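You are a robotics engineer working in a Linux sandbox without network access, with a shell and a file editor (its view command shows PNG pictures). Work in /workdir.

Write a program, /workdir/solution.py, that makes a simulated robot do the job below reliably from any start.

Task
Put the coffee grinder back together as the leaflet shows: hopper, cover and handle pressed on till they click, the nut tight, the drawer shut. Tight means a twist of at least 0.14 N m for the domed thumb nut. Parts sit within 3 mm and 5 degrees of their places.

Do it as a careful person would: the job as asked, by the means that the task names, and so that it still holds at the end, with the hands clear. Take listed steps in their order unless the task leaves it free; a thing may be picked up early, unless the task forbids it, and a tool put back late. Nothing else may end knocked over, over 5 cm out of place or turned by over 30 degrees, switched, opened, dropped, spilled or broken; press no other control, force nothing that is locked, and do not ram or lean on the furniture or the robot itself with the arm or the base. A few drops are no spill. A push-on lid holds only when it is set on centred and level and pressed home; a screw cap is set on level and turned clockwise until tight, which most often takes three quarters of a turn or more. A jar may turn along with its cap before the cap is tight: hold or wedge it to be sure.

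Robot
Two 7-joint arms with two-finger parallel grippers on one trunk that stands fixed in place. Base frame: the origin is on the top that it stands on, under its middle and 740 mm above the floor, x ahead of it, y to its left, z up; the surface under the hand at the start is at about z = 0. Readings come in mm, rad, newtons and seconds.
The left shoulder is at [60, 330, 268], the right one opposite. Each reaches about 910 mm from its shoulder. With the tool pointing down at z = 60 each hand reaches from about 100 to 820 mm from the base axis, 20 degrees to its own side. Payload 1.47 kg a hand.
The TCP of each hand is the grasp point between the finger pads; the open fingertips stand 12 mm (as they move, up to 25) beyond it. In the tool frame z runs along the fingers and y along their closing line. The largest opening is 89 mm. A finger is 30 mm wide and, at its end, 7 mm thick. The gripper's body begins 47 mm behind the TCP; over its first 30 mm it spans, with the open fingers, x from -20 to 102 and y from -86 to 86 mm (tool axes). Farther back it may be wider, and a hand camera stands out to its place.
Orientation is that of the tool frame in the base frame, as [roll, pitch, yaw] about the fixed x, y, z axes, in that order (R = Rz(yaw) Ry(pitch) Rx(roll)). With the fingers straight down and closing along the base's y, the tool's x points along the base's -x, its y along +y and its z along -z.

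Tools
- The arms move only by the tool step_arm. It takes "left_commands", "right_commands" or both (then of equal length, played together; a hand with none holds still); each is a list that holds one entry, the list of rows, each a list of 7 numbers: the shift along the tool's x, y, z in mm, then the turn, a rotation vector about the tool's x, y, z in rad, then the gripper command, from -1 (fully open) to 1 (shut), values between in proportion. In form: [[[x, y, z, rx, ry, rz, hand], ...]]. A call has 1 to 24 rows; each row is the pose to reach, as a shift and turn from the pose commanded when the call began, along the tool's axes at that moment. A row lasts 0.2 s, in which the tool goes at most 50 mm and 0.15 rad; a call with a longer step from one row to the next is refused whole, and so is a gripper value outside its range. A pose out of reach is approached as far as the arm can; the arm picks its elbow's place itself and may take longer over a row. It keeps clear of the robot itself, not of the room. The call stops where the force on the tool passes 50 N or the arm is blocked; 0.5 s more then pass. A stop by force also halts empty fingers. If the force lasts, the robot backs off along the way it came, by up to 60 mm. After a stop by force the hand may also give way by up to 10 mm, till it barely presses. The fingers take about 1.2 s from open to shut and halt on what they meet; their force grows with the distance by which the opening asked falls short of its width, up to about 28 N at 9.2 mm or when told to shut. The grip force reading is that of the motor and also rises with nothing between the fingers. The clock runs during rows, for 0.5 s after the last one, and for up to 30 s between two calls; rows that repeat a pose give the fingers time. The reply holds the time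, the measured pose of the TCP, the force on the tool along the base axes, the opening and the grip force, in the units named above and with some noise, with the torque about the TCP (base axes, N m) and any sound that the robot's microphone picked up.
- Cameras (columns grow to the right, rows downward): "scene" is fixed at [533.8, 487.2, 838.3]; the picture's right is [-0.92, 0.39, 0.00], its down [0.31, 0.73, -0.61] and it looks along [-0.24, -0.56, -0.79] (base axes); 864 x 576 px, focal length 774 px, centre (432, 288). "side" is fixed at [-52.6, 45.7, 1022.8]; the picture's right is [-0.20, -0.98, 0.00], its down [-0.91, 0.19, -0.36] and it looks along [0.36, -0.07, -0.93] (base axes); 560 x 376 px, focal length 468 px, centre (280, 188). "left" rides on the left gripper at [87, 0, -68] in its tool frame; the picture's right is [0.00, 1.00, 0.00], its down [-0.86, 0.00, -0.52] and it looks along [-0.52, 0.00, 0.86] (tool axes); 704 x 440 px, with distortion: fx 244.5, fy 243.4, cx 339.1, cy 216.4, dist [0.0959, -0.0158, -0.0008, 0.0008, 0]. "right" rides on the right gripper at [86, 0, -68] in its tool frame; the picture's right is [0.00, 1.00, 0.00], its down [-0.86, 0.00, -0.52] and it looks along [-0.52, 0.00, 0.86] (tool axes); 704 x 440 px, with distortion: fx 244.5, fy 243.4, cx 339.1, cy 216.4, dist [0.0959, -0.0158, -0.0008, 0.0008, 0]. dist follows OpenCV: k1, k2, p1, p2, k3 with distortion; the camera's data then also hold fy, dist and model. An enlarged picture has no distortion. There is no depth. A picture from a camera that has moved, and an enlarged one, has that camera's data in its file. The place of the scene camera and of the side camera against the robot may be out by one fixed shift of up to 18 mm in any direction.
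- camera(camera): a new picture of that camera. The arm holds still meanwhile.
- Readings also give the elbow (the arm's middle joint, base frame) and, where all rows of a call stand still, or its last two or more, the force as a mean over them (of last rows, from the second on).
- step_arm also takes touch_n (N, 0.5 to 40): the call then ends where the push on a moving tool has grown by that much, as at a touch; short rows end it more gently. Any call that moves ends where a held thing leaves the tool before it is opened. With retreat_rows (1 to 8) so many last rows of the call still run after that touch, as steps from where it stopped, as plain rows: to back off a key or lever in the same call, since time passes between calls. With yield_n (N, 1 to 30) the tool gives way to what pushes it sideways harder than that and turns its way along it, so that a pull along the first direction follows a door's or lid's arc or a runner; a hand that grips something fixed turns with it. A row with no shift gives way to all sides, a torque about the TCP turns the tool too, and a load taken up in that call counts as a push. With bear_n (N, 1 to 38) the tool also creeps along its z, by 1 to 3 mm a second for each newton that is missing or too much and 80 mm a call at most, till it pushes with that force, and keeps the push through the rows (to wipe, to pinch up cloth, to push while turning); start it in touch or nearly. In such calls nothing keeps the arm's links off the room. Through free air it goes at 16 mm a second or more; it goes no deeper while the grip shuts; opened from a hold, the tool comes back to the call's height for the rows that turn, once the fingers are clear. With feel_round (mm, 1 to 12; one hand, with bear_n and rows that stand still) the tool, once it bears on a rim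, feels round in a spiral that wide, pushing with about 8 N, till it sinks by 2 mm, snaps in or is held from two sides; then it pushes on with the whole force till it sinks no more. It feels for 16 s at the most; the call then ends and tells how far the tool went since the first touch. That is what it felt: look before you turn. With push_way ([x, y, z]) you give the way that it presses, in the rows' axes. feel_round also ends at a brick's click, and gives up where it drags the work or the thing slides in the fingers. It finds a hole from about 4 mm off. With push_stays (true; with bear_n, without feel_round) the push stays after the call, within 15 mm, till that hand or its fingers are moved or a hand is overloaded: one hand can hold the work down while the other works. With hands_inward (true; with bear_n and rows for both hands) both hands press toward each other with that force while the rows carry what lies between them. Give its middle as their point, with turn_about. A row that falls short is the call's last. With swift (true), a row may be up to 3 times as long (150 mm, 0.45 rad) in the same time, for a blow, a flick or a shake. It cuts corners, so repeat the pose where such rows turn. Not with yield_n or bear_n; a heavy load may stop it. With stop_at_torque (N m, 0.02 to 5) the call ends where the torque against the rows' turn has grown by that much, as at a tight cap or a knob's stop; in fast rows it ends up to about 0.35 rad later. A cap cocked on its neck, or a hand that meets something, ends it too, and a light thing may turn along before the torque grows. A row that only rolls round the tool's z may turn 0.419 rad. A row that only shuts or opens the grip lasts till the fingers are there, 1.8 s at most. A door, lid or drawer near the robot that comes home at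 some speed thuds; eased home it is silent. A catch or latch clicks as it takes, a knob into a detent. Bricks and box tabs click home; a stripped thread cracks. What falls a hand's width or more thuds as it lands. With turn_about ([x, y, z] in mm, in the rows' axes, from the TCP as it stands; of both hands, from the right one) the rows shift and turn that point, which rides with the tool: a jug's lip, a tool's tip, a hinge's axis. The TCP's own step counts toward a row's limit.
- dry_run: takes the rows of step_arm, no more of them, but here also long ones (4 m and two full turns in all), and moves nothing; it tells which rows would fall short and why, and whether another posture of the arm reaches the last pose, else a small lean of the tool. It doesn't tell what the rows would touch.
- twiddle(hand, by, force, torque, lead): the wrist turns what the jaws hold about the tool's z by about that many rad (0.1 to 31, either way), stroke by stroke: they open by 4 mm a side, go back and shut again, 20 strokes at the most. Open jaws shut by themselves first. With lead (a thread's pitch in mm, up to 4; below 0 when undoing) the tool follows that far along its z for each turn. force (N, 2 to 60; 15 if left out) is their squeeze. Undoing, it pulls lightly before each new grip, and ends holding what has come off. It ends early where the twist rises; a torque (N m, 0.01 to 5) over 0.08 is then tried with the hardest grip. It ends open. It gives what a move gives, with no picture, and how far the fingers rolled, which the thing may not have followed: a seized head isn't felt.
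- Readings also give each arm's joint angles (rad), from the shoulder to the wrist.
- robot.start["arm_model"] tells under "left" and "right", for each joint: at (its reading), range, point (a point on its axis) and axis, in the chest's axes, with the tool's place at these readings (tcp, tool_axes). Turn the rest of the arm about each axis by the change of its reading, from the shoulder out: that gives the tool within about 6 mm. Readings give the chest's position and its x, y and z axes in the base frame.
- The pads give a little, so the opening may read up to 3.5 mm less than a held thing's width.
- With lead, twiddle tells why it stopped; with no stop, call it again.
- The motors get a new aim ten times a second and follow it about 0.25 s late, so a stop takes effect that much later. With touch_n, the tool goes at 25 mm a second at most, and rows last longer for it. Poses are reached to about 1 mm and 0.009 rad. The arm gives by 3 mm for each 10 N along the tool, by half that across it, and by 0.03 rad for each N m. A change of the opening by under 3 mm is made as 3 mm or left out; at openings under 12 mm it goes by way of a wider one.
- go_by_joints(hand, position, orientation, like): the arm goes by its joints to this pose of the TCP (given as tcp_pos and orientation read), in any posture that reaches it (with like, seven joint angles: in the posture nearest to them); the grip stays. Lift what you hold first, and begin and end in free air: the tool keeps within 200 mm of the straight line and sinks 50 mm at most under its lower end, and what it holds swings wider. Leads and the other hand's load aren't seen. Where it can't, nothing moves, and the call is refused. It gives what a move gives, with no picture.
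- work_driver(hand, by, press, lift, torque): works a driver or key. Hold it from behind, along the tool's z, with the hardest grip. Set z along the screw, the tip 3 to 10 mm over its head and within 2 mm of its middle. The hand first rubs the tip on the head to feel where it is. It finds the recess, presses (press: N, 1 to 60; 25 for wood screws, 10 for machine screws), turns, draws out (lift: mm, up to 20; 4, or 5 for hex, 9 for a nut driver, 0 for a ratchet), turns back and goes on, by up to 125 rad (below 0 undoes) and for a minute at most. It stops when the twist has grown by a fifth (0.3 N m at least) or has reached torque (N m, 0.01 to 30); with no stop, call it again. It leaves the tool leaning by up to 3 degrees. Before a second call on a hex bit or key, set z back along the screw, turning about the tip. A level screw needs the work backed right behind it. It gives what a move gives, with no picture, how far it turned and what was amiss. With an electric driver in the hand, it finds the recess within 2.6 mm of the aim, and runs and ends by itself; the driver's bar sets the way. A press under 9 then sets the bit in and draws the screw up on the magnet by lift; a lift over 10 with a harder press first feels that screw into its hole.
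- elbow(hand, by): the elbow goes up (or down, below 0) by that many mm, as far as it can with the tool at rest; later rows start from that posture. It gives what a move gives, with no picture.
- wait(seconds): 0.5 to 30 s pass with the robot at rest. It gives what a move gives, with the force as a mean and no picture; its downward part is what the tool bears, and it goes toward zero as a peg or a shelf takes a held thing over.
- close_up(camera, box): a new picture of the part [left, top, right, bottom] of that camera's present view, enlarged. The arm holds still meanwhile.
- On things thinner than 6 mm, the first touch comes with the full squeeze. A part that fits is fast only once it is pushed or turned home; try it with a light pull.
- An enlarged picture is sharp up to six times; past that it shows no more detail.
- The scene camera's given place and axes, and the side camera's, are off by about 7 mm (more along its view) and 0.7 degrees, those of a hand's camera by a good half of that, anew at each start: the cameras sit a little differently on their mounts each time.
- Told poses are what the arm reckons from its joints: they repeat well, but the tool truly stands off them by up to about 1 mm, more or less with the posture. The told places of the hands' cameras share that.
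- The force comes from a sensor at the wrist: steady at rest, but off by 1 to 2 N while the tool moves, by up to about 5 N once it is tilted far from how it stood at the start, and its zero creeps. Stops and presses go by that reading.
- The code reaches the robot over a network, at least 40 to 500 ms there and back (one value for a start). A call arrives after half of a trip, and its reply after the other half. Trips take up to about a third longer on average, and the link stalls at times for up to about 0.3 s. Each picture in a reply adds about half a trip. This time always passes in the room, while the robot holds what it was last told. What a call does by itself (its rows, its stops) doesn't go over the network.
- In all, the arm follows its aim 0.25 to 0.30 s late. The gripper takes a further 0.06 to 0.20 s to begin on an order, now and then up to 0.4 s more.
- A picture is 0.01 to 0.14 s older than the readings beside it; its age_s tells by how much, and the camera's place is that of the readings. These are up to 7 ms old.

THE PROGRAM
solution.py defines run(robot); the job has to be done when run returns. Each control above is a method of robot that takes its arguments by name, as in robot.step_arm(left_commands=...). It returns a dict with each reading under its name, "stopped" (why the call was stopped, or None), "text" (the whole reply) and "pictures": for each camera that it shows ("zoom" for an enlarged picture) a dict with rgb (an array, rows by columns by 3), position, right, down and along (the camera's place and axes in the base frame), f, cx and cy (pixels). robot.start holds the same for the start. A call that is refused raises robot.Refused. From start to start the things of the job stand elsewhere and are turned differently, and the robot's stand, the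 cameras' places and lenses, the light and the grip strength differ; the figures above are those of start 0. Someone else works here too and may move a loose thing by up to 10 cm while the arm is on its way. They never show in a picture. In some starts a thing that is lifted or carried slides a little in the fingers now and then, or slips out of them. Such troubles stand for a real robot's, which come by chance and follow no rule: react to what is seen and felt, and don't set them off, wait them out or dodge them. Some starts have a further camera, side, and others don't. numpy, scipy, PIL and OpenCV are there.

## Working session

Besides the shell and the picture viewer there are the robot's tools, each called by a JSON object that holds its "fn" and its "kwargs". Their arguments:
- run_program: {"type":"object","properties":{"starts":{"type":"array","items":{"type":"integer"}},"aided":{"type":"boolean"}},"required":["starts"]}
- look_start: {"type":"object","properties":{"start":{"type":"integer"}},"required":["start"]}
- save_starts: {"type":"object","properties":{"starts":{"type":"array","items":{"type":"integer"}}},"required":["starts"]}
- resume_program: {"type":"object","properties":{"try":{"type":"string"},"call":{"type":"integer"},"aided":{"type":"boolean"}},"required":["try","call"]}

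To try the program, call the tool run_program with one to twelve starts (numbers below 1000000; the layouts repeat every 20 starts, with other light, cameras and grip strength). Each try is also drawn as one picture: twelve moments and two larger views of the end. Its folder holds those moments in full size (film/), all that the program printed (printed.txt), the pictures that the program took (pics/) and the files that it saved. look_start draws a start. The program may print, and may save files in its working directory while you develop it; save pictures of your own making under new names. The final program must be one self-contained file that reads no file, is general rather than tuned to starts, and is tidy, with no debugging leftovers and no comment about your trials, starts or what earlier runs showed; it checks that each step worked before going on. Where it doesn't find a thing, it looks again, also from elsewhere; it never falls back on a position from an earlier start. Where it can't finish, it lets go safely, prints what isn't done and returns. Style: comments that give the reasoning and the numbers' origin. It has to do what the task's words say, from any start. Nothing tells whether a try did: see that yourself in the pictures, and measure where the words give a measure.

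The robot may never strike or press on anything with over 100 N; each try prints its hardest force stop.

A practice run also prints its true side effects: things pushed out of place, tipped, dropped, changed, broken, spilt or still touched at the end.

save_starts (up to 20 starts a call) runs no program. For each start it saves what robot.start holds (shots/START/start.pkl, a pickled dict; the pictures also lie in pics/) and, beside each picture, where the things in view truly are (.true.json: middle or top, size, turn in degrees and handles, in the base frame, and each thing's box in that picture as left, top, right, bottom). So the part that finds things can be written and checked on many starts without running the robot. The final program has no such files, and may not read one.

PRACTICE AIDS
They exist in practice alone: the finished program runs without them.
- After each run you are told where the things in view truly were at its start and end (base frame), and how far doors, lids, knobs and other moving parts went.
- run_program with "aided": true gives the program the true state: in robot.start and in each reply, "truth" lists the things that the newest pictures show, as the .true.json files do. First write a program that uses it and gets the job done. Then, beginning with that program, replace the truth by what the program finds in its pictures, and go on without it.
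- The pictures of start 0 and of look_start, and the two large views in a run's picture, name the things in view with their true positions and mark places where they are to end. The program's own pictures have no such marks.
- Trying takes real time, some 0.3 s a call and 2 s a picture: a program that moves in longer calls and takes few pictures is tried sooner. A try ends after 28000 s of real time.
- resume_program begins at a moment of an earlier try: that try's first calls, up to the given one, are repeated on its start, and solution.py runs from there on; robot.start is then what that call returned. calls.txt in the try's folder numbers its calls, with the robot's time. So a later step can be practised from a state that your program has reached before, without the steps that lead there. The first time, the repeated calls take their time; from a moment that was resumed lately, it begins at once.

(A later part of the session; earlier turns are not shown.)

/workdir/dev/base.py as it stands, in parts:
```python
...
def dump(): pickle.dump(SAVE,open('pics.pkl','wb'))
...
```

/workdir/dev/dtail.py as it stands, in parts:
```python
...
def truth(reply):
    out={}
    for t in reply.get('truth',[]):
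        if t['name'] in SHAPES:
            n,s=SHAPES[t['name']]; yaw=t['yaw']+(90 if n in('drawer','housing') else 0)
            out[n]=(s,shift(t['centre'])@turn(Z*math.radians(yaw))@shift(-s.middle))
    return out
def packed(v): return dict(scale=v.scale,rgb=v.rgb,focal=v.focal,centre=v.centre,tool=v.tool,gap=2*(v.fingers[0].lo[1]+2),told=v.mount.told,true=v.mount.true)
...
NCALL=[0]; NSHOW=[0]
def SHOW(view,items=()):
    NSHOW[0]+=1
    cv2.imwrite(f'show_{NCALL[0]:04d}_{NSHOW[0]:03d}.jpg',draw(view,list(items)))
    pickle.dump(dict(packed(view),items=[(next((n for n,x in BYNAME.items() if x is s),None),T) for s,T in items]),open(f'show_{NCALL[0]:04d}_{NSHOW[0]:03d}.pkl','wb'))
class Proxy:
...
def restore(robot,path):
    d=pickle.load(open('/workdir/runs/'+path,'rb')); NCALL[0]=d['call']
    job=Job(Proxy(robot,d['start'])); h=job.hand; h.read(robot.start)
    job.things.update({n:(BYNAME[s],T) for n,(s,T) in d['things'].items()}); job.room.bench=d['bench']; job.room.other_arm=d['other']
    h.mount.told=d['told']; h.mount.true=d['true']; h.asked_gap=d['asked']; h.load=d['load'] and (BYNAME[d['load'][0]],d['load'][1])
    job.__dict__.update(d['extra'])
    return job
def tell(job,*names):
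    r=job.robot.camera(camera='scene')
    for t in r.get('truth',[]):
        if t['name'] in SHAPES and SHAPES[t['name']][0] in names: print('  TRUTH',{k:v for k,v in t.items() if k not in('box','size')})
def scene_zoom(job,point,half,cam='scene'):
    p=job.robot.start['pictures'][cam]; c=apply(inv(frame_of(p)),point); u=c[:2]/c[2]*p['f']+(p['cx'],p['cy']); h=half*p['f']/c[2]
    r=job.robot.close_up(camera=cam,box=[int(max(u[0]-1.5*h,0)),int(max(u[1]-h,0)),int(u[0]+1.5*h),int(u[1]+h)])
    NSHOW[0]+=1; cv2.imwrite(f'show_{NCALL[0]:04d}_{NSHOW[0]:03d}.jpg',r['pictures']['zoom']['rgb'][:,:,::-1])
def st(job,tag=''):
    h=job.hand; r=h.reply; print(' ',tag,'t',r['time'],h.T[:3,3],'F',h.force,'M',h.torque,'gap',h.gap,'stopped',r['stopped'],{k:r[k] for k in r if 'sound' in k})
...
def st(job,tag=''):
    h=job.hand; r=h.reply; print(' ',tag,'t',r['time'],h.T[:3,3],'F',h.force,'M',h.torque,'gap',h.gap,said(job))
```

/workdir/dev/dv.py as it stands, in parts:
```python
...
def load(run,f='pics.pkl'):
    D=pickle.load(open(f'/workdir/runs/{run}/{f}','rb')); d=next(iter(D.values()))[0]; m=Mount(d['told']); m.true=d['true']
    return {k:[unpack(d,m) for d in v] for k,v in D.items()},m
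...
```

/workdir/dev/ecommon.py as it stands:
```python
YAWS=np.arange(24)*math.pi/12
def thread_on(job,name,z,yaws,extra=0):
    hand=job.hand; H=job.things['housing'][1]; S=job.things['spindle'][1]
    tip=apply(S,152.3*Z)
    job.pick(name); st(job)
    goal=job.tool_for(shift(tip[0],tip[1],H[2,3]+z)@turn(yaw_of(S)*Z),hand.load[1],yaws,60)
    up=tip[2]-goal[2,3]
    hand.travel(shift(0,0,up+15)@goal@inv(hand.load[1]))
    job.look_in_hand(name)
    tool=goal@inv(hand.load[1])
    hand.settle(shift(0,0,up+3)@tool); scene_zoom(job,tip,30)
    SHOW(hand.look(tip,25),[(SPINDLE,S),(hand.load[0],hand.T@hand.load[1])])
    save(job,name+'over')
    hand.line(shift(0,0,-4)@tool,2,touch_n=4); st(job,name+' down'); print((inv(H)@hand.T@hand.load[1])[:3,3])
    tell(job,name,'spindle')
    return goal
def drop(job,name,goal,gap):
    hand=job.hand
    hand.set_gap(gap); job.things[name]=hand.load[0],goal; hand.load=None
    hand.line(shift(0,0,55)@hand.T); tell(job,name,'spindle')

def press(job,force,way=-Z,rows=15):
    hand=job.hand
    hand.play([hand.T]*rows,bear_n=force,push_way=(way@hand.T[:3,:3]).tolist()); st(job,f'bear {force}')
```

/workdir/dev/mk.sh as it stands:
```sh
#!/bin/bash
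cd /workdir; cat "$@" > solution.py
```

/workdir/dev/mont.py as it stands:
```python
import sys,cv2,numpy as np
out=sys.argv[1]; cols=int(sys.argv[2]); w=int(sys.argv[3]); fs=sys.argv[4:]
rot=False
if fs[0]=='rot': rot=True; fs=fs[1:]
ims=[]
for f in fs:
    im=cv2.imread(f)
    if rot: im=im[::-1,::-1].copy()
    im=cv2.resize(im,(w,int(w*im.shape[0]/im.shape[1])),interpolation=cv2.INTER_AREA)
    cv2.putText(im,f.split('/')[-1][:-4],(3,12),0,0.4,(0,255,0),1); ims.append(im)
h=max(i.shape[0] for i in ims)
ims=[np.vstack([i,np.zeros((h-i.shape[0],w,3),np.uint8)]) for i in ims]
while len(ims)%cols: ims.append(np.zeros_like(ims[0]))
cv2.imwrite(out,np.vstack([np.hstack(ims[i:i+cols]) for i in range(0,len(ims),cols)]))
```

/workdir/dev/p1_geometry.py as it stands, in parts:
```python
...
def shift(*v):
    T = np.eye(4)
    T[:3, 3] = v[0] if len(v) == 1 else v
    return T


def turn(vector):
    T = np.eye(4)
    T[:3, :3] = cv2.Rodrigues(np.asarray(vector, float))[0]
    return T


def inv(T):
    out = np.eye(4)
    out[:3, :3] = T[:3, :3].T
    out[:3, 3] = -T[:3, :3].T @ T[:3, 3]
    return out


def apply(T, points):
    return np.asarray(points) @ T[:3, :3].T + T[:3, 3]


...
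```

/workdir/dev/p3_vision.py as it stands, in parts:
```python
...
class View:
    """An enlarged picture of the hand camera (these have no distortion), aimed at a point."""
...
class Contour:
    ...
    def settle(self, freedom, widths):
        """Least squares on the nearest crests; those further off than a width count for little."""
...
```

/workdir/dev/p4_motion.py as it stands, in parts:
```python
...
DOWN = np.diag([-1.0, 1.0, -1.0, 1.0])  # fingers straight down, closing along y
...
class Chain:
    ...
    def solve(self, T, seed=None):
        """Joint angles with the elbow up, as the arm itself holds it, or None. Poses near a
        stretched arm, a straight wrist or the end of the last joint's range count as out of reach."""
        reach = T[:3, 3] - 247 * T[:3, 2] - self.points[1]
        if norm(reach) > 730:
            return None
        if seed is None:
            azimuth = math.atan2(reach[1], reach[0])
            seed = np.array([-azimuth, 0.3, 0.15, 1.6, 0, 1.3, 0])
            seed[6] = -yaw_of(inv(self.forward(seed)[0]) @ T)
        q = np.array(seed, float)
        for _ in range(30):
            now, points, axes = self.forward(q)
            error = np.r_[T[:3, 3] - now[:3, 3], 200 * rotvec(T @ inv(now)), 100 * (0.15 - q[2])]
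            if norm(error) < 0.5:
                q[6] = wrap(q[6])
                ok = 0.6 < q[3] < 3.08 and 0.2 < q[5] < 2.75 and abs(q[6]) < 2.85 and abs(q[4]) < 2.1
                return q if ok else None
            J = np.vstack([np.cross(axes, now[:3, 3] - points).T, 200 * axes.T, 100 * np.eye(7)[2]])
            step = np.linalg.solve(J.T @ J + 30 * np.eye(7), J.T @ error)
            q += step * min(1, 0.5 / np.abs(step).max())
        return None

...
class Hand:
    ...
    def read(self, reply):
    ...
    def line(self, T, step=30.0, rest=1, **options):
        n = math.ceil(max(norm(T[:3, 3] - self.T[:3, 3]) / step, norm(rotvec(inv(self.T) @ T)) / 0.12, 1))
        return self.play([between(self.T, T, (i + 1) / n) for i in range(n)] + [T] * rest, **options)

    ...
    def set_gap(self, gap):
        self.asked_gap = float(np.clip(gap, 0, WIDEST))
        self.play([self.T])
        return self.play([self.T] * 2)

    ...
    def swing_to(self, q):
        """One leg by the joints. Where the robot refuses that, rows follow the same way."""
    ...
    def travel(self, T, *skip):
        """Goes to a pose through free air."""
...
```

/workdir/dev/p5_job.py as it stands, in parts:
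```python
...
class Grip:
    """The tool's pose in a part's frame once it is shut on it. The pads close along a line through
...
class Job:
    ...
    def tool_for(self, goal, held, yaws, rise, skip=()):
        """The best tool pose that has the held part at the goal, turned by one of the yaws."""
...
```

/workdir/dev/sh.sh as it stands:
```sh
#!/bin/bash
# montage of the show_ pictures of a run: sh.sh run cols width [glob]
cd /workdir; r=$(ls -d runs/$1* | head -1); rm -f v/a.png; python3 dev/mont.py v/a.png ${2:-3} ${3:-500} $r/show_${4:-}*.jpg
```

```bash
cd /workdir; cut -c1-470 runs/030_start6/printed.txt | head -34; dev/sh.sh 030 4 400
```

```text
  TRUTH {'name': 'burr spindle', 'centre': [370.0, -105.0, 139.0], 'yaw': -88.0, 'tilt': 1, 'foot_top_z': [63.0, 215.0]}
  TRUTH {'name': 'grinder crank', 'centre': [371.0, -143.0, 200.0], 'yaw': -88.0, 'tilt': 5, 'foot_top_z': [184.0, 216.0]}
spindle [-0.06 -0.04 52.79] yaw -89.23 tilt 0.34 tip [ -0.919   0.248 205.084] 0.29
nut seen [ 370.35 -228.99   10.5 ] yaw -90.00 tilt 0.00 0.44 lean -0.2
gap 21.6 [ 0.2 -0.7 -0.1]
lifted 21.6 [-0.3 -0.6 -1.2]
nut in hand [-3.49 -2.25 -2.22] [-0.2   1.14 -1.36] 0.57
   t 519.9 [ 373.7 -231.1   90.8] F [-0.3 -0.6 -1.2] M [ 0.11 -0.04 -0.01] gap 21.6 
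nut in hand [ 0.15 -0.02  0.11] [-0.2  -0.14 -0.33] 0.55
CHECKPOINT nutover call 430 time 531.2
  nut down t 533.0 [ 374.6 -110.6  245.4] F [-0.5 -0.7 -0.3] M [ 0.1  -0.04  0.  ] gap 21.6 stopped in row 6 (left hand): TOUCH
[ -0.628  -0.315 202.724]
  TRUTH {'name': 'burr spindle', 'centre': [370.0, -105.0, 139.0], 'yaw': -88.0, 'tilt': 1, 'foot_top_z': [63.0, 215.0]}
  TRUTH {'name': 'domed thumb nut', 'centre': [372.0, -108.0, 225.0], 'yaw': -102.0, 'tilt': 1, 'foot_top_z': [215.0, 234.0]}
CHECKPOINT nutdown call 433 time 534.3
  twiddle t 563.6 [ 374.4 -109.4  251.9] F [-0.5 -1.3  0.4] M [ 0.09 -0.07  0.  ] gap 0.0 fingers rolled: 3.857 | strokes: 3 | stopped: the grip shut on nothing
  TRUTH {'name': 'burr spindle', 'centre': [369.0, -104.0, 139.0], 'yaw': -108.0, 'tilt': 0, 'foot_top_z': [63.0, 215.0]}
  TRUTH {'name': 'grinder crank', 'centre': [358.0, -139.0, 201.0], 'yaw': -108.0, 'tilt': 4, 'foot_top_z': [185.0, 216.0]}
  TRUTH {'name': 'domed thumb nut', 'centre': [369.0, -104.0, 219.0], 'yaw': 56.0, 'tilt': 0, 'foot_top_z': [209.0, 228.0]}
  twiddle t 581.1 [ 374.2 -109.2  252. ] F [-0.2 -0.6 -0.5] M [ 0.11 -0.04  0.01] gap 12.7 fingers rolled: 0.017 | strokes: 2 | stopped: it turns too hard, or the strokes slip, at about 0.01 N m
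  TRUTH {'name': 'burr spindle', 'centre': [369.0, -104.0, 139.0], 'yaw': -108.0, 'tilt': 0, 'foot_top_z': [63.0, 215.0]}
  TRUTH {'name': 'grinder crank', 'centre': [358.0, -140.0, 201.0], 'yaw': -108.0, 'tilt': 4, 'foot_top_z': [185.0, 216.0]}
  TRUTH {'name': 'domed thumb nut', 'centre': [369.0, -104.0, 219.0], 'yaw': 56.0, 'tilt': 0, 'foot_top_z': [209.0, 228.0]}
  twiddle t 583.9 [ 374.2 -109.2  252.1] F [-0.1 -0.7 -0.4] M [ 0.11 -0.02  0.01] gap 0.0 fingers rolled: 0.0 | strokes: 0 | stopped: the jaws are shut, and hold nothing
  TRUTH {'name': 'burr spindle', 'centre': [370.0, -104.0, 139.0], 'yaw': -108.0, 'tilt': 0, 'foot_top_z': [63.0, 215.0]}
  TRUTH {'name': 'grinder crank', 'centre': [358.0, -140.0, 201.0], 'yaw': -108.0, 'tilt': 4, 'foot_top_z': [185.0, 216.0]}
  TRUTH {'name': 'domed thumb nut', 'centre': [370.0, -104.0, 219.0], 'yaw': 56.0, 'tilt': 0, 'foot_top_z': [209.0, 228.0]}
  twiddle t 586.4 [ 374.2 -109.2  252.1] F [-0.2 -0.7 -0.4] M [ 0.1  -0.03  0.01] gap 0.0 fingers rolled: 0.0 | strokes: 0 | stopped: the jaws are shut, and hold nothing
  TRUTH {'name': 'burr spindle', 'centre': [370.0, -104.0, 139.0], 'yaw': -108.0, 'tilt': 0, 'foot_top_z': [63.0, 215.0]}
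  TRUTH {'name': 'grinder crank', 'centre': [358.0, -140.0, 201.0], 'yaw': -108.0, 'tilt': 4, 'foot_top_z': [185.0, 216.0]}
  TRUTH {'name': 'domed thumb nut', 'centre': [370.0, -104.0, 219.0], 'yaw': 56.0, 'tilt': 0, 'foot_top_z': [209.0, 228.0]}
```

View /workdir/v/a.png

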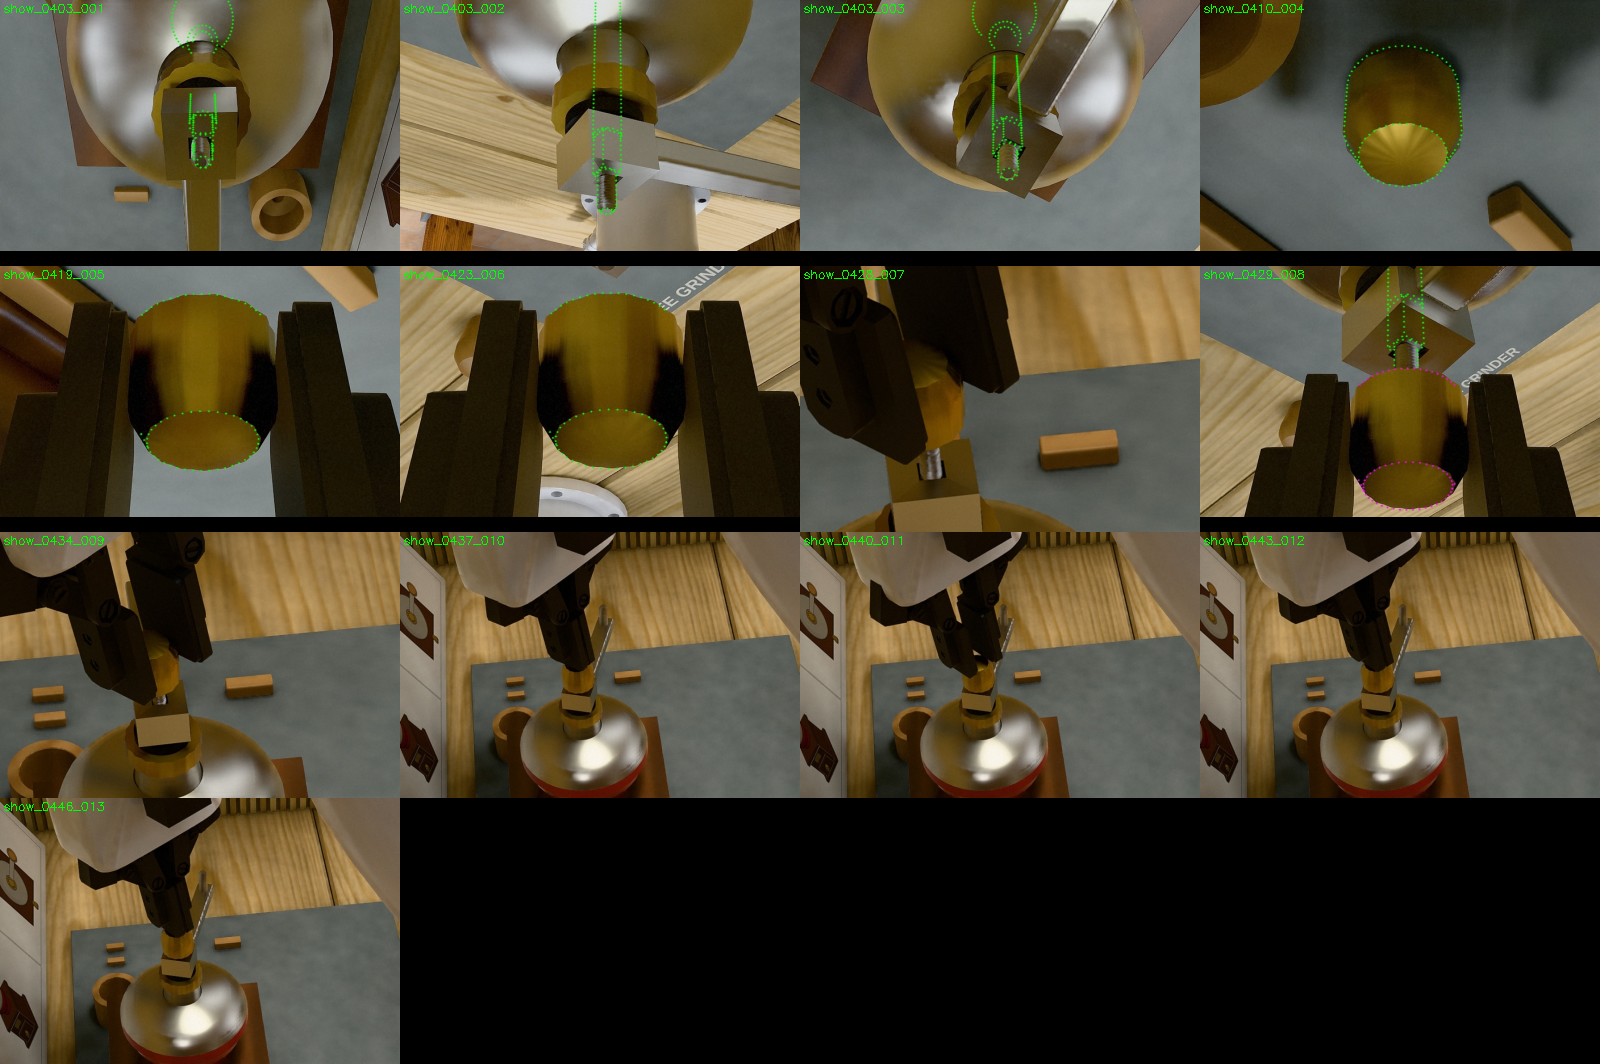

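```bash
cd /workdir; tail -3 runs/030_start6/calls.txt | cut -c1-150; cat > dev/e17.py <<'EOF'
def run(robot):
    job=restore(robot,'030_start6/ck_nutdown.pkl'); hand=job.hand; NCALL[0]=446; hand.load=None
    H=job.things['housing'][1]
    hand.asked_gap=0; hand.line(shift(0,0,25)@hand.T); hand.set_gap(34)
    N=H@shift(-0.5,0.2,199); 
    tool=job.tool_for(N,inv(Grip(11.9*Z,Y,21.6,9,0).pose),YAWS,40)@Grip(11.9*Z,Y,21.6,9,0).pose
    hand.travel(shift(0,0,30)@tool); hand.settle(tool); print(hand.q)
    tell(job,'nut','crank','spindle')
    for k in range(4):
        hand.read(job.robot.twiddle(hand='left',by=12,force=15,torque=0.2,lead=0.8)); st(job,'twiddle'); tell(job,'nut','crank','spindle')
        scene_zoom(job,apply(H,(0,0,200)),90)
EOF
dev/mk.sh dev/p[1-5]*.py dev/dtail.py dev/ecommon.py dev/e17.py
```

```text
444 586.4 s twiddle
445 586.5 s camera
446 586.6 s close_up
```

{"fn": "resume_program", "kwargs": {"try": "030_start6", "call": 446, "aided": true}}

```text
start 6: the program ran to its end; ended at 786 s after 21 calls; force stops 0; side effects: none; picture: runs/031_start6/film.png
truly, at the start (base frame, mm): grounds drawer middle [256.0, -319.0, 29.0], turned 98.0 degrees; burr ring middle [173.0, 72.0, 26.0], turned 12.0 degrees; burr spindle middle [425.0, -230.0, 86.0], turned -90.0 degrees; knurled collar middle [425.0, -300.0, 20.0], turned -90.0 degrees; fibre washer middle [365.0, -300.0, 20.0], turned -90.0 degrees; grinder crank middle [397.0, -364.0, 12.0], turned -169.0 degrees; bean hopper middle [425.0, 26.0, 32.0], turned 165.0 degrees; hopper cover middle [293.0, 65.0, 29.0], turned -90.0 degrees; domed thumb nut middle [370.0, -230.0, 20.0], turned -90.0 degrees; crank handle middle [236.0, 163.0, 17.0], turned 17.0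 degrees; grinder housing middle [370.0, -105.0, 58.0], turned -90.0 degrees; blue hand towel middle [158.0, -537.0, 585.0], its own corners [[285.0, -536.0, 433.0], [48.0, -529.0, 444.0], [23.0, -540.0, 456.0], [293.0, -547.0, 461.0]], 6% lying open; coffee grinder leaflet middle [586.0, -257.0, 133.0], turned -91.0 degrees; coffee grinder work board middle [315.0, -105.0, 21.0], turned -90.0 degrees
truly, at the end (base frame, mm): grounds drawer middle [353.0, -104.0, 39.0], turned -90.0 degrees; burr spindle middle [370.0, -104.0, 139.0], turned -166.0 degrees; knurled collar middle [370.0, -105.0, 182.0], turned -51.0 degrees; fibre washer middle [370.0, -104.0, 189.0], turned 39.0 degrees; grinder crank middle [334.0, -115.0, 200.0], turned -166.0 degrees; bean hopper middle [370.0, -104.0, 127.0], turned -69.0 degrees; hopper cover middle [370.0, -104.0, 160.0], turned -120.0 degrees; domed thumb nut middle [370.0, -105.0, 218.0], turned -172.0 degrees; crank handle middle [236.0, 163.0, 17.0], turned 17.0 degrees; grinder housing middle [370.0, -104.0, 58.0], turned -90.0 degrees; coffee grinder work board middle [315.0, -105.0, 21.0], turned -90.0 degrees; blue hand towel middle [158.0, -537.0, 585.0], its own corners [[285.0, -536.0, 433.0], [48.0, -529.0, 444.0], [23.0, -540.0, 456.0], [293.0, -547.0, 461.0]], 6% lying open; coffee grinder leaflet middle [586.0, -257.0, 133.0], turned -91.0 degrees
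[ 0.789  0.208  0.175  1.758 -0.033  1.176 -0.068]
  TRUTH {'name': 'burr spindle', 'centre': [370.0, -104.0, 139.0], 'yaw': -108.0, 'tilt': 0, 'foot_top_z': [63.0, 215.0]}
  TRUTH {'name': 'grinder crank', 'centre': [358.0, -140.0, 201.0], 'yaw': -108.0, 'tilt': 4, 'foot_top_z': [185.0, 216.0]}
  TRUTH {'name': 'domed thumb nut', 'centre': [369.0, -104.0, 219.0], 'yaw': 56.0, 'tilt': 0, 'foot_top_z': [209.0, 228.0]}
  twiddle t 637.7 [ 370.  -103.6  237.8] F [ 0.  -0.4 -0.6] M [0.06 0.   0.02] gap 32.8 fingers rolled: 12.008 | strokes: 5
  TRUTH {'name': 'burr spindle', 'centre': [370.0, -104.0, 139.0], 'yaw': -38.0, 'tilt': 0, 'foot_top_z': [63.0, 215.0]}
  TRUTH {'name': 'grinder crank', 'centre': [400.0, -127.0, 201.0], 'yaw': -38.0, 'tilt': 4, 'foot_top_z': [185.0, 216.0]}
  TRUTH {'name': 'domed thumb nut', 'centre': [370.0, -104.0, 219.0], 'yaw': 88.0, 'tilt': 0, 'foot_top_z': [209.0, 228.0]}
  twiddle t 687.3 [ 370.  -104.   238.4] F [ 0.1 -0.7 -0.3] M [0.13 0.01 0.02] gap 32.8 fingers rolled: 12.008 | strokes: 5
  TRUTH {'name': 'burr spindle', 'centre': [370.0, -104.0, 139.0], 'yaw': 45.0, 'tilt': 1, 'foot_top_z': [63.0, 215.0]}
  TRUTH {'name': 'grinder crank', 'centre': [397.0, -77.0, 200.0], 'yaw': 45.0, 'tilt': 5, 'foot_top_z': [184.0, 216.0]}
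  TRUTH {'name': 'domed thumb nut', 'centre': [371.0, -104.0, 219.0], 'yaw': 121.0, 'tilt': 1, 'foot_top_z': [209.0, 228.0]}
  twiddle t 736.1 [ 370.9 -104.5  238.6] F [ 0.  -1.  -0.9] M [ 0.17 -0.01  0.02] gap 32.8 fingers rolled: 12.008 | strokes: 5
  TRUTH {'name': 'burr spindle', 'centre': [370.0, -104.0, 139.0], 'yaw': 102.0, 'tilt': 0, 'foot_top_z': [63.0, 215.0]}
  TRUTH {'name': 'grinder crank', 'centre': [362.0, -68.0, 201.0], 'yaw': 102.0, 'tilt': 4, 'foot_top_z': [185.0, 216.0]}
  TRUTH {'name': 'domed thumb nut', 'centre': [371.0, -104.0, 219.0], 'yaw': 153.0, 'tilt': 0, 'foot_top_z': [209.0, 228.0]}
  twiddle t 785.8 [ 369.7 -105.1  239. ] F [ 0.  -0.6 -1.1] M [ 0.11 -0.01  0.03] gap 32.8 fingers rolled: 12.008 | strokes: 6
  TRUTH {'name': 'burr spindle', 'centre': [370.0, -104.0, 139.0], 'yaw': -166.0, 'tilt': 1, 'foot_top_z': [63.0, 215.0]}
  TRUTH {'name': 'grinder crank', 'centre': [334.0, -115.0, 200.0], 'yaw': -166.0, 'tilt': 5, 'foot_top_z': [185.0, 216.0]}
  TRUTH {'name': 'domed thumb nut', 'centre': [370.0, -105.0, 218.0], 'yaw': -172.0, 'tilt': 1, 'foot_top_z': [209.0, 228.0]}
```

```bash
cd /workdir; cut -c1-470 runs/031_start6/printed.txt | head -8
```

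```text
[ 0.789  0.208  0.175  1.758 -0.033  1.176 -0.068]
  TRUTH {'name': 'burr spindle', 'centre': [370.0, -104.0, 139.0], 'yaw': -108.0, 'tilt': 0, 'foot_top_z': [63.0, 215.0]}
  TRUTH {'name': 'grinder crank', 'centre': [358.0, -140.0, 201.0], 'yaw': -108.0, 'tilt': 4, 'foot_top_z': [185.0, 216.0]}
  TRUTH {'name': 'domed thumb nut', 'centre': [369.0, -104.0, 219.0], 'yaw': 56.0, 'tilt': 0, 'foot_top_z': [209.0, 228.0]}
  twiddle t 637.7 [ 370.  -103.6  237.8] F [ 0.  -0.4 -0.6] M [0.06 0.   0.02] gap 32.8 fingers rolled: 12.008 | strokes: 5
  TRUTH {'name': 'burr spindle', 'centre': [370.0, -104.0, 139.0], 'yaw': -38.0, 'tilt': 0, 'foot_top_z': [63.0, 215.0]}
  TRUTH {'name': 'grinder crank', 'centre': [400.0, -127.0, 201.0], 'yaw': -38.0, 'tilt': 4, 'foot_top_z': [185.0, 216.0]}
  TRUTH {'name': 'domed thumb nut', 'centre': [370.0, -104.0, 219.0], 'yaw': 88.0, 'tilt': 0, 'foot_top_z': [209.0, 228.0]}
```

```bash
cd /workdir; python3 - <<'EOF'
import pickle,json,numpy as np,cv2,os
np.set_printoptions(suppress=True,precision=2,linewidth=200)
for s in range(20):
    d=pickle.load(open(f'shots/{s}/start.pkl','rb'))
    tw=[x for c in d['pictures'] for x in json.load(open(f'shots/{s}/pics/000_{c}.true.json'))['things'] if 'grinder' not in x['name'] and x['name'].split()[0] not in('grounds','burr','knurled','fibre','bean','hopper','domed','crank')]
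    print(s,np.round(d['right_tcp_pos']),np.array(d['right_orientation']),np.array(d['right_joint angles']),np.round(d['right_elbow']),{x['name'][-8:]:x['centre'] for x in tw},list(d['pictures']))
ims=[]
for s,c in ((9,'scene'),(9,'right'),(2,'scene'),(2,'right'),(5,'scene'),(15,'scene')):
    im=cv2.resize(cv2.imread(f'shots/{s}/pics/000_{c}.png'),(700,460)); im=(255*(im/255.)**0.7).astype(np.uint8); cv2.putText(im,f'{s} {c}',(5,20),0,0.7,(0,255,0),2); ims.append(im)
cv2.imwrite('v/a.png',np.vstack([np.hstack(ims[i:i+2]) for i in range(0,6,2)]))
EOF
```

```text
0 [ 306. -347.  382.] [ 3.14  0.   -3.14] [-0.93 -0.9   0.44  2.2   0.35  1.78  2.57] [ -42. -157.  488.] {} ['scene', 'right', 'left', 'side']
1 [ 321. -391.  357.] [3.14 0.   3.14] [-1.04 -0.85  0.47  2.25  0.35  1.67  2.46] [ -15. -155.  497.] {} ['scene', 'right', 'left', 'side']
2 [ 212. -581.  308.] [3.14 0.   3.14] [ 0.73 -1.49 -0.72  2.25 -0.89  2.13 -3.06] [-131. -549.  331.] {'nd towel': [208.0, -487.0, 585.0]} ['scene', 'right', 'left', 'side']
3 [ 304. -348.  356.] [ 3.14  0.   -3.14] [-1.14 -1.03  0.53  2.28  0.46  1.8   2.41] [ -11. -111.  457.] {} ['scene', 'right', 'left', 'side']
4 [ 336. -318.  371.] [-3.14  0.   -3.14] [ 0.88 -0.81 -0.48  2.19 -0.35  1.69 -2.66] [ -36. -484.  504.] {'nd towel': [208.0, -587.0, 585.0]} ['scene', 'right', 'left', 'side']
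5 [ 202. -588.  352.] [-3.14  0.    3.14] [ 0.79 -1.44 -0.64  2.11 -0.85  2.23 -3.06] [-117. -555.  348.] {'nd towel': [208.0, -487.0, 585.0]} ['scene', 'right', 'left', 'side']
6 [ 365. -390.  353.] [3.14 0.   3.14] [-0.91 -0.67  0.48  2.18  0.29  1.57  2.62] [  -9. -201.  527.] {'nd towel': [158.0, -537.0, 585.0]} ['scene', 'right', 'left', 'side']
7 [ 315. -339.  334.] [-3.14  0.    3.14] [-1.15 -1.06  0.59  2.33  0.52  1.76  2.42] [ -10. -104.  449.] {} ['scene', 'right', 'left', 'side']
8 [ 331. -323.  359.] [ 3.14  0.   -3.14] [-0.83 -0.85  0.5   2.24  0.37  1.68  2.7 ] [ -50. -174.  496.] {} ['scene', 'right', 'left', 'side']
9 [ 187. -711.  268.] [-3.13  0.    3.14] [ 0.94 -0.8  -1.51  1.68  2.33 -1.53 -0.51] [ -20. -530.  474.] {'nd towel': [158.0, -537.0, 585.0]} ['scene', 'right', 'left', 'side']
10 [ 400. -353.  289.] [-3.14  0.   -3.14] [-0.94 -0.64  0.67  2.29  0.38  1.39  2.7 ] [   3. -198.  528.] {} ['scene', 'right', 'left', 'side']
11 [ 318. -229.  376.] [-3.14  0.   -3.14] [ 0.61 -0.67 -0.15  2.19 -0.09  1.62 -2.65] [ -51. -418.  530.] {} ['scene', 'right', 'left', 'side']
12 [ 373. -274.  330.] [-3.14  0.   -3.14] [-0.89 -0.81  0.7   2.22  0.48  1.6   2.79] [ -31. -165.  499.] {'nd towel': [158.0, -487.0, 585.0], ' t-shirt': [436.0, 433.0, 35.0]} ['scene', 'right', 'left', 'side']
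13 [ 390. -364.  318.] [-3.14  0.    3.14] [-0.96 -0.66  0.62  2.24  0.37  1.47  2.66] [   2. -192.  526.] {} ['scene', 'right', 'left', 'side']
14 [ 321. -224.  374.] [3.14 0.   3.14] [ 0.6  -0.66 -0.14  2.19 -0.09  1.6  -2.65] [ -49. -414.  532.] {} ['scene', 'right', 'left', 'side']
15 [ 198. -589.  343.] [-3.14  0.    3.14] [ 0.79 -1.47 -0.65  2.14 -0.87  2.24 -3.06] [-120. -556.  338.] {} ['scene', 'right', 'left', 'side']
16 [ 352. -402.  324.] [ 3.14  0.   -3.14] [-0.87 -0.7   0.44  2.3   0.28  1.49  2.59] [ -21. -199.  523.] {} ['scene', 'right', 'left', 'side']
17 [ 414. -337.  304.] [-3.14  0.    3.14] [-1.03 -0.65  0.76  2.21  0.43  1.44  2.71] [  16. -187.  525.] {} ['scene', 'right', 'left', 'side']
18 [ 380. -350.  347.] [3.14 0.   3.14] [-0.99 -0.71  0.62  2.17  0.39  1.58  2.65] [  -3. -180.  518.] {'nd towel': [208.0, -487.0, 585.0]} ['scene', 'right', 'left', 'side']
19 [ 350. -302.  329.] [ 3.14  0.   -3.14] [-0.8  -0.83  0.58  2.29  0.41  1.59  2.76] [ -48. -176.  499.] {} ['scene', 'right', 'left', 'side']
```

View /workdir/v/a.png

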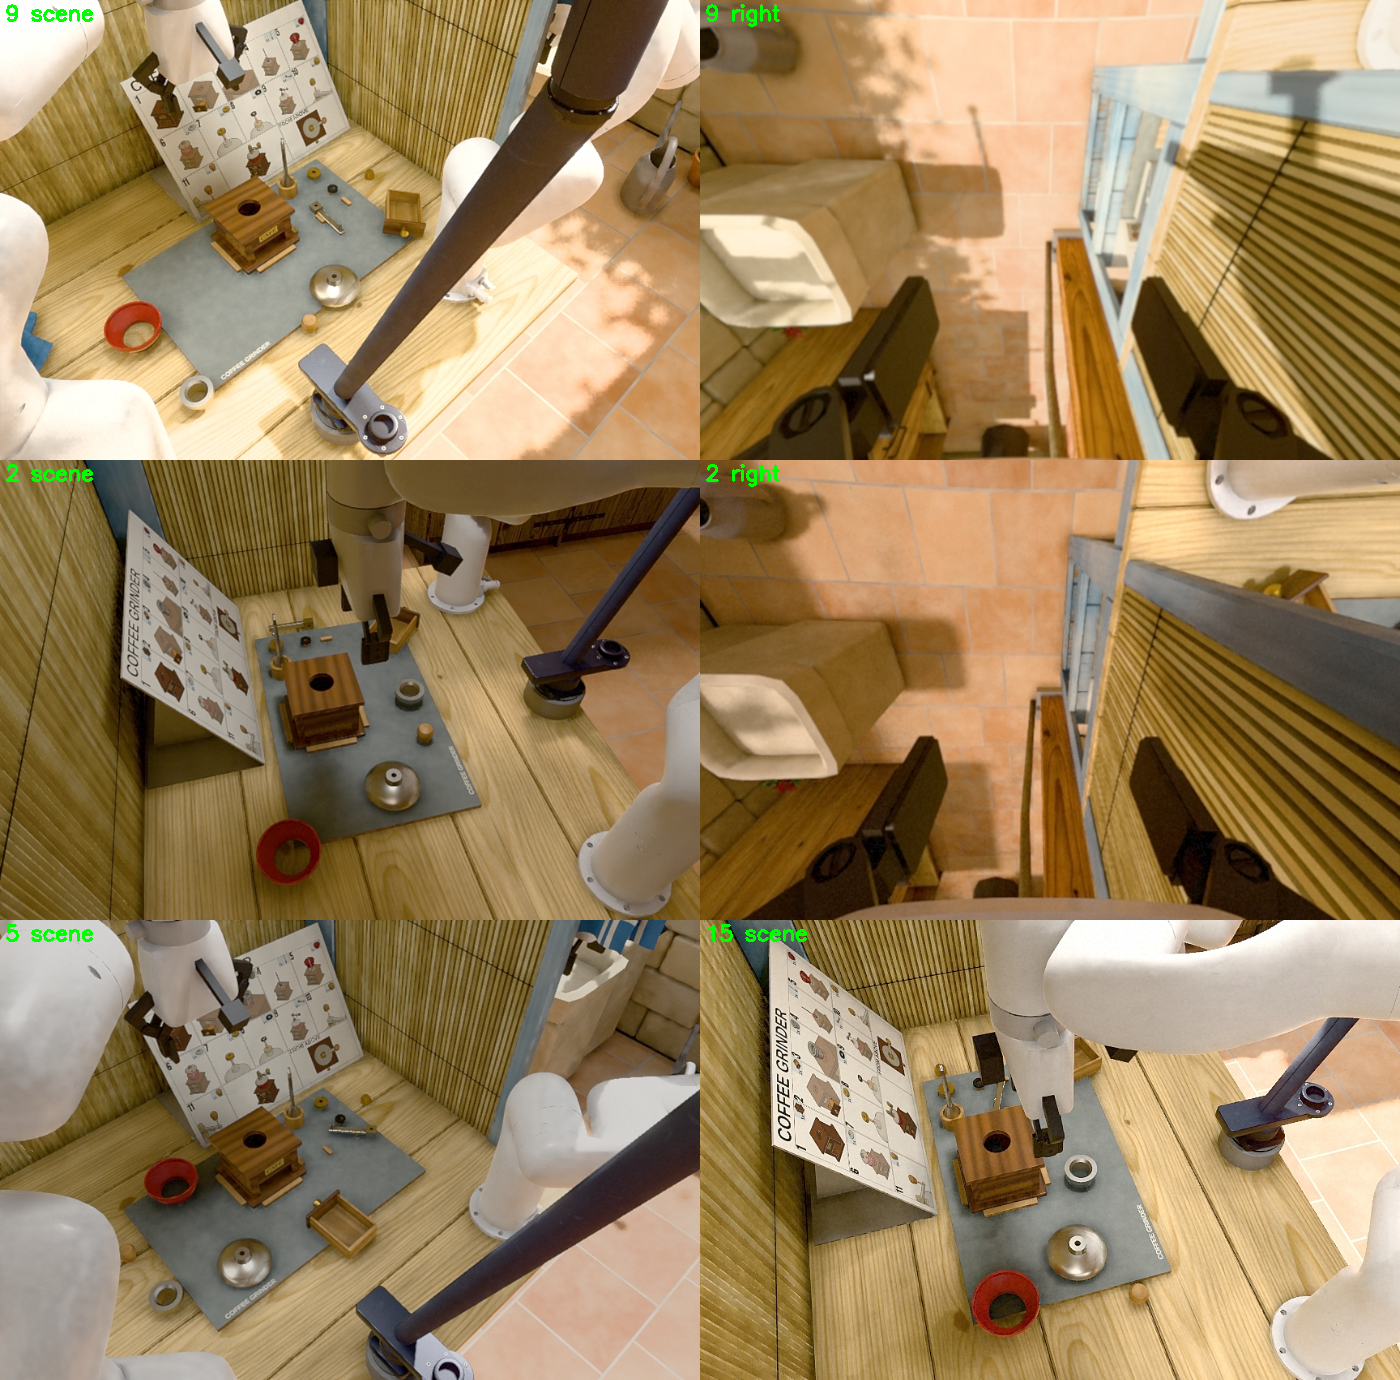

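```bash
cd /workdir; cat > dev/e18.py <<'EOF'
def run(robot):
    job=Job(Proxy(robot,robot.start)); hand=job.hand; D={'v':[]}
    job.things.update(truth(robot.start)); job.room.bench=shift(job.things['housing'][1][:3,3].round())
    for p,yaw,lean in (((350,50,600),5,2.1),((200,-60,640),6,2.1),((430,-80,640),4,2.1),((350,0,700),5,2.7),((250,-30,560),3,1.9)):
        for k in (0,1,-1,-2):
            T=shift(p)@turn((yaw+k)*math.pi/12*Z)@DOWN@turn(lean*Y)
            q=hand.chain.solve(T,[0.3,0.2,0.15,1.8,1.7,1.4,-2.5])
            if q is not None: break
        else: print('no',p); continue
        try: hand.swing_to(q)
        except Trouble as e: print(e)
        r=job.robot.close_up(camera='left',box=[0,0,704,440]); v=View(r['pictures']['zoom'],hand.mount,89,np.zeros(3)); D['v'].append(packed(v)); SHOW(v); print(hand.T[:3,3],hand.q)
    pickle.dump(D,open('pics.pkl','wb'))
EOF
sed -i 's/abs(q\[4\]) < 2.1/abs(q[4]) < 2.8/' dev/p4_motion.py; dev/mk.sh dev/p[1-5]*.py dev/dtail.py dev/e18.py; sed -i 's/abs(q\[4\]) < 2.8/abs(q[4]) < 2.1/' dev/p4_motion.py
```

```text
(no output)
```

{"fn": "run_program", "kwargs": {"starts": [2], "aided": true}}

```text
start 2: the program ran to its end; ended at 17 s after 11 calls; force stops 0; side effects: none; picture: runs/032_start2/film.png
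truly, at the start (base frame, mm): grounds drawer middle [233.0, -240.0, 29.0], turned -43.0 degrees; burr ring middle [261.0, -55.0, 26.0], turned -142.0 degrees; burr spindle middle [475.0, -180.0, 86.0], turned -90.0 degrees; knurled collar middle [475.0, -250.0, 20.0], turned -90.0 degrees; fibre washer middle [415.0, -250.0, 20.0], turned -90.0 degrees; grinder crank middle [435.0, -307.0, 9.0], turned -5.0 degrees; bean hopper middle [522.0, 196.0, 27.0], turned 158.0 degrees; hopper cover middle [343.0, 115.0, 29.0], turned -90.0 degrees; domed thumb nut middle [420.0, -180.0, 20.0], turned -90.0 degrees; crank handle middle [262.0, 36.0, 27.0], turned 101.0 degrees; blue hand towel middle [208.0, -487.0, 585.0], its own corners [[335.0, -486.0, 433.0], [98.0, -479.0, 444.0], [73.0, -489.0, 456.0], [343.0, -495.0, 461.0]], 6% lying open; grinder housing middle [420.0, -55.0, 58.0], turned -90.0 degrees; coffee grinder work board middle [365.0, -55.0, 21.0], turned -90.0 degrees; coffee grinder leaflet middle [633.0, -193.0, 133.0], turned -90.0 degrees
truly, at the end (base frame, mm): grounds drawer middle [233.0, -240.0, 29.0], turned -43.0 degrees; burr ring middle [261.0, -55.0, 26.0], turned -142.0 degrees; burr spindle middle [475.0, -180.0, 86.0], turned -90.0 degrees; knurled collar middle [475.0, -250.0, 20.0], turned -90.0 degrees; fibre washer middle [415.0, -250.0, 20.0], turned -90.0 degrees; grinder crank middle [435.0, -307.0, 9.0], turned -5.0 degrees; bean hopper middle [522.0, 196.0, 27.0], turned 158.0 degrees; hopper cover middle [343.0, 115.0, 29.0], turned -90.0 degrees; domed thumb nut middle [420.0, -180.0, 20.0], turned -90.0 degrees; crank handle middle [262.0, 36.0, 27.0], turned 101.0 degrees; blue hand towel middle [208.0, -487.0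, 585.0], its own corners [[335.0, -486.0, 433.0], [98.0, -479.0, 444.0], [73.0, -489.0, 456.0], [343.0, -495.0, 461.0]], 6% lying open
refused it found no way there; nothing moved
[350.2  50.3 600.4] [ 0.586 -0.421 -0.349  2.353  1.93   1.71  -1.936]
[200.  -59.8 640.2] [ 0.813 -0.822  0.148  2.468  2.492  0.876 -2.224]
[430.2 -80.  639.9] [ 0.332  0.176  0.093  1.672  2.049  1.792 -1.768]
[349.9   0.4 700. ] [ 0.415 -0.279  0.169  2.278  2.756  1.833 -2.023]
[250.3 -30.1 560. ] [ 0.262 -0.201  0.143  2.176  1.775  2.053 -1.864]
```

```bash
cd /workdir; dev/sh.sh 032 2 704
```

```text
(no output)
```

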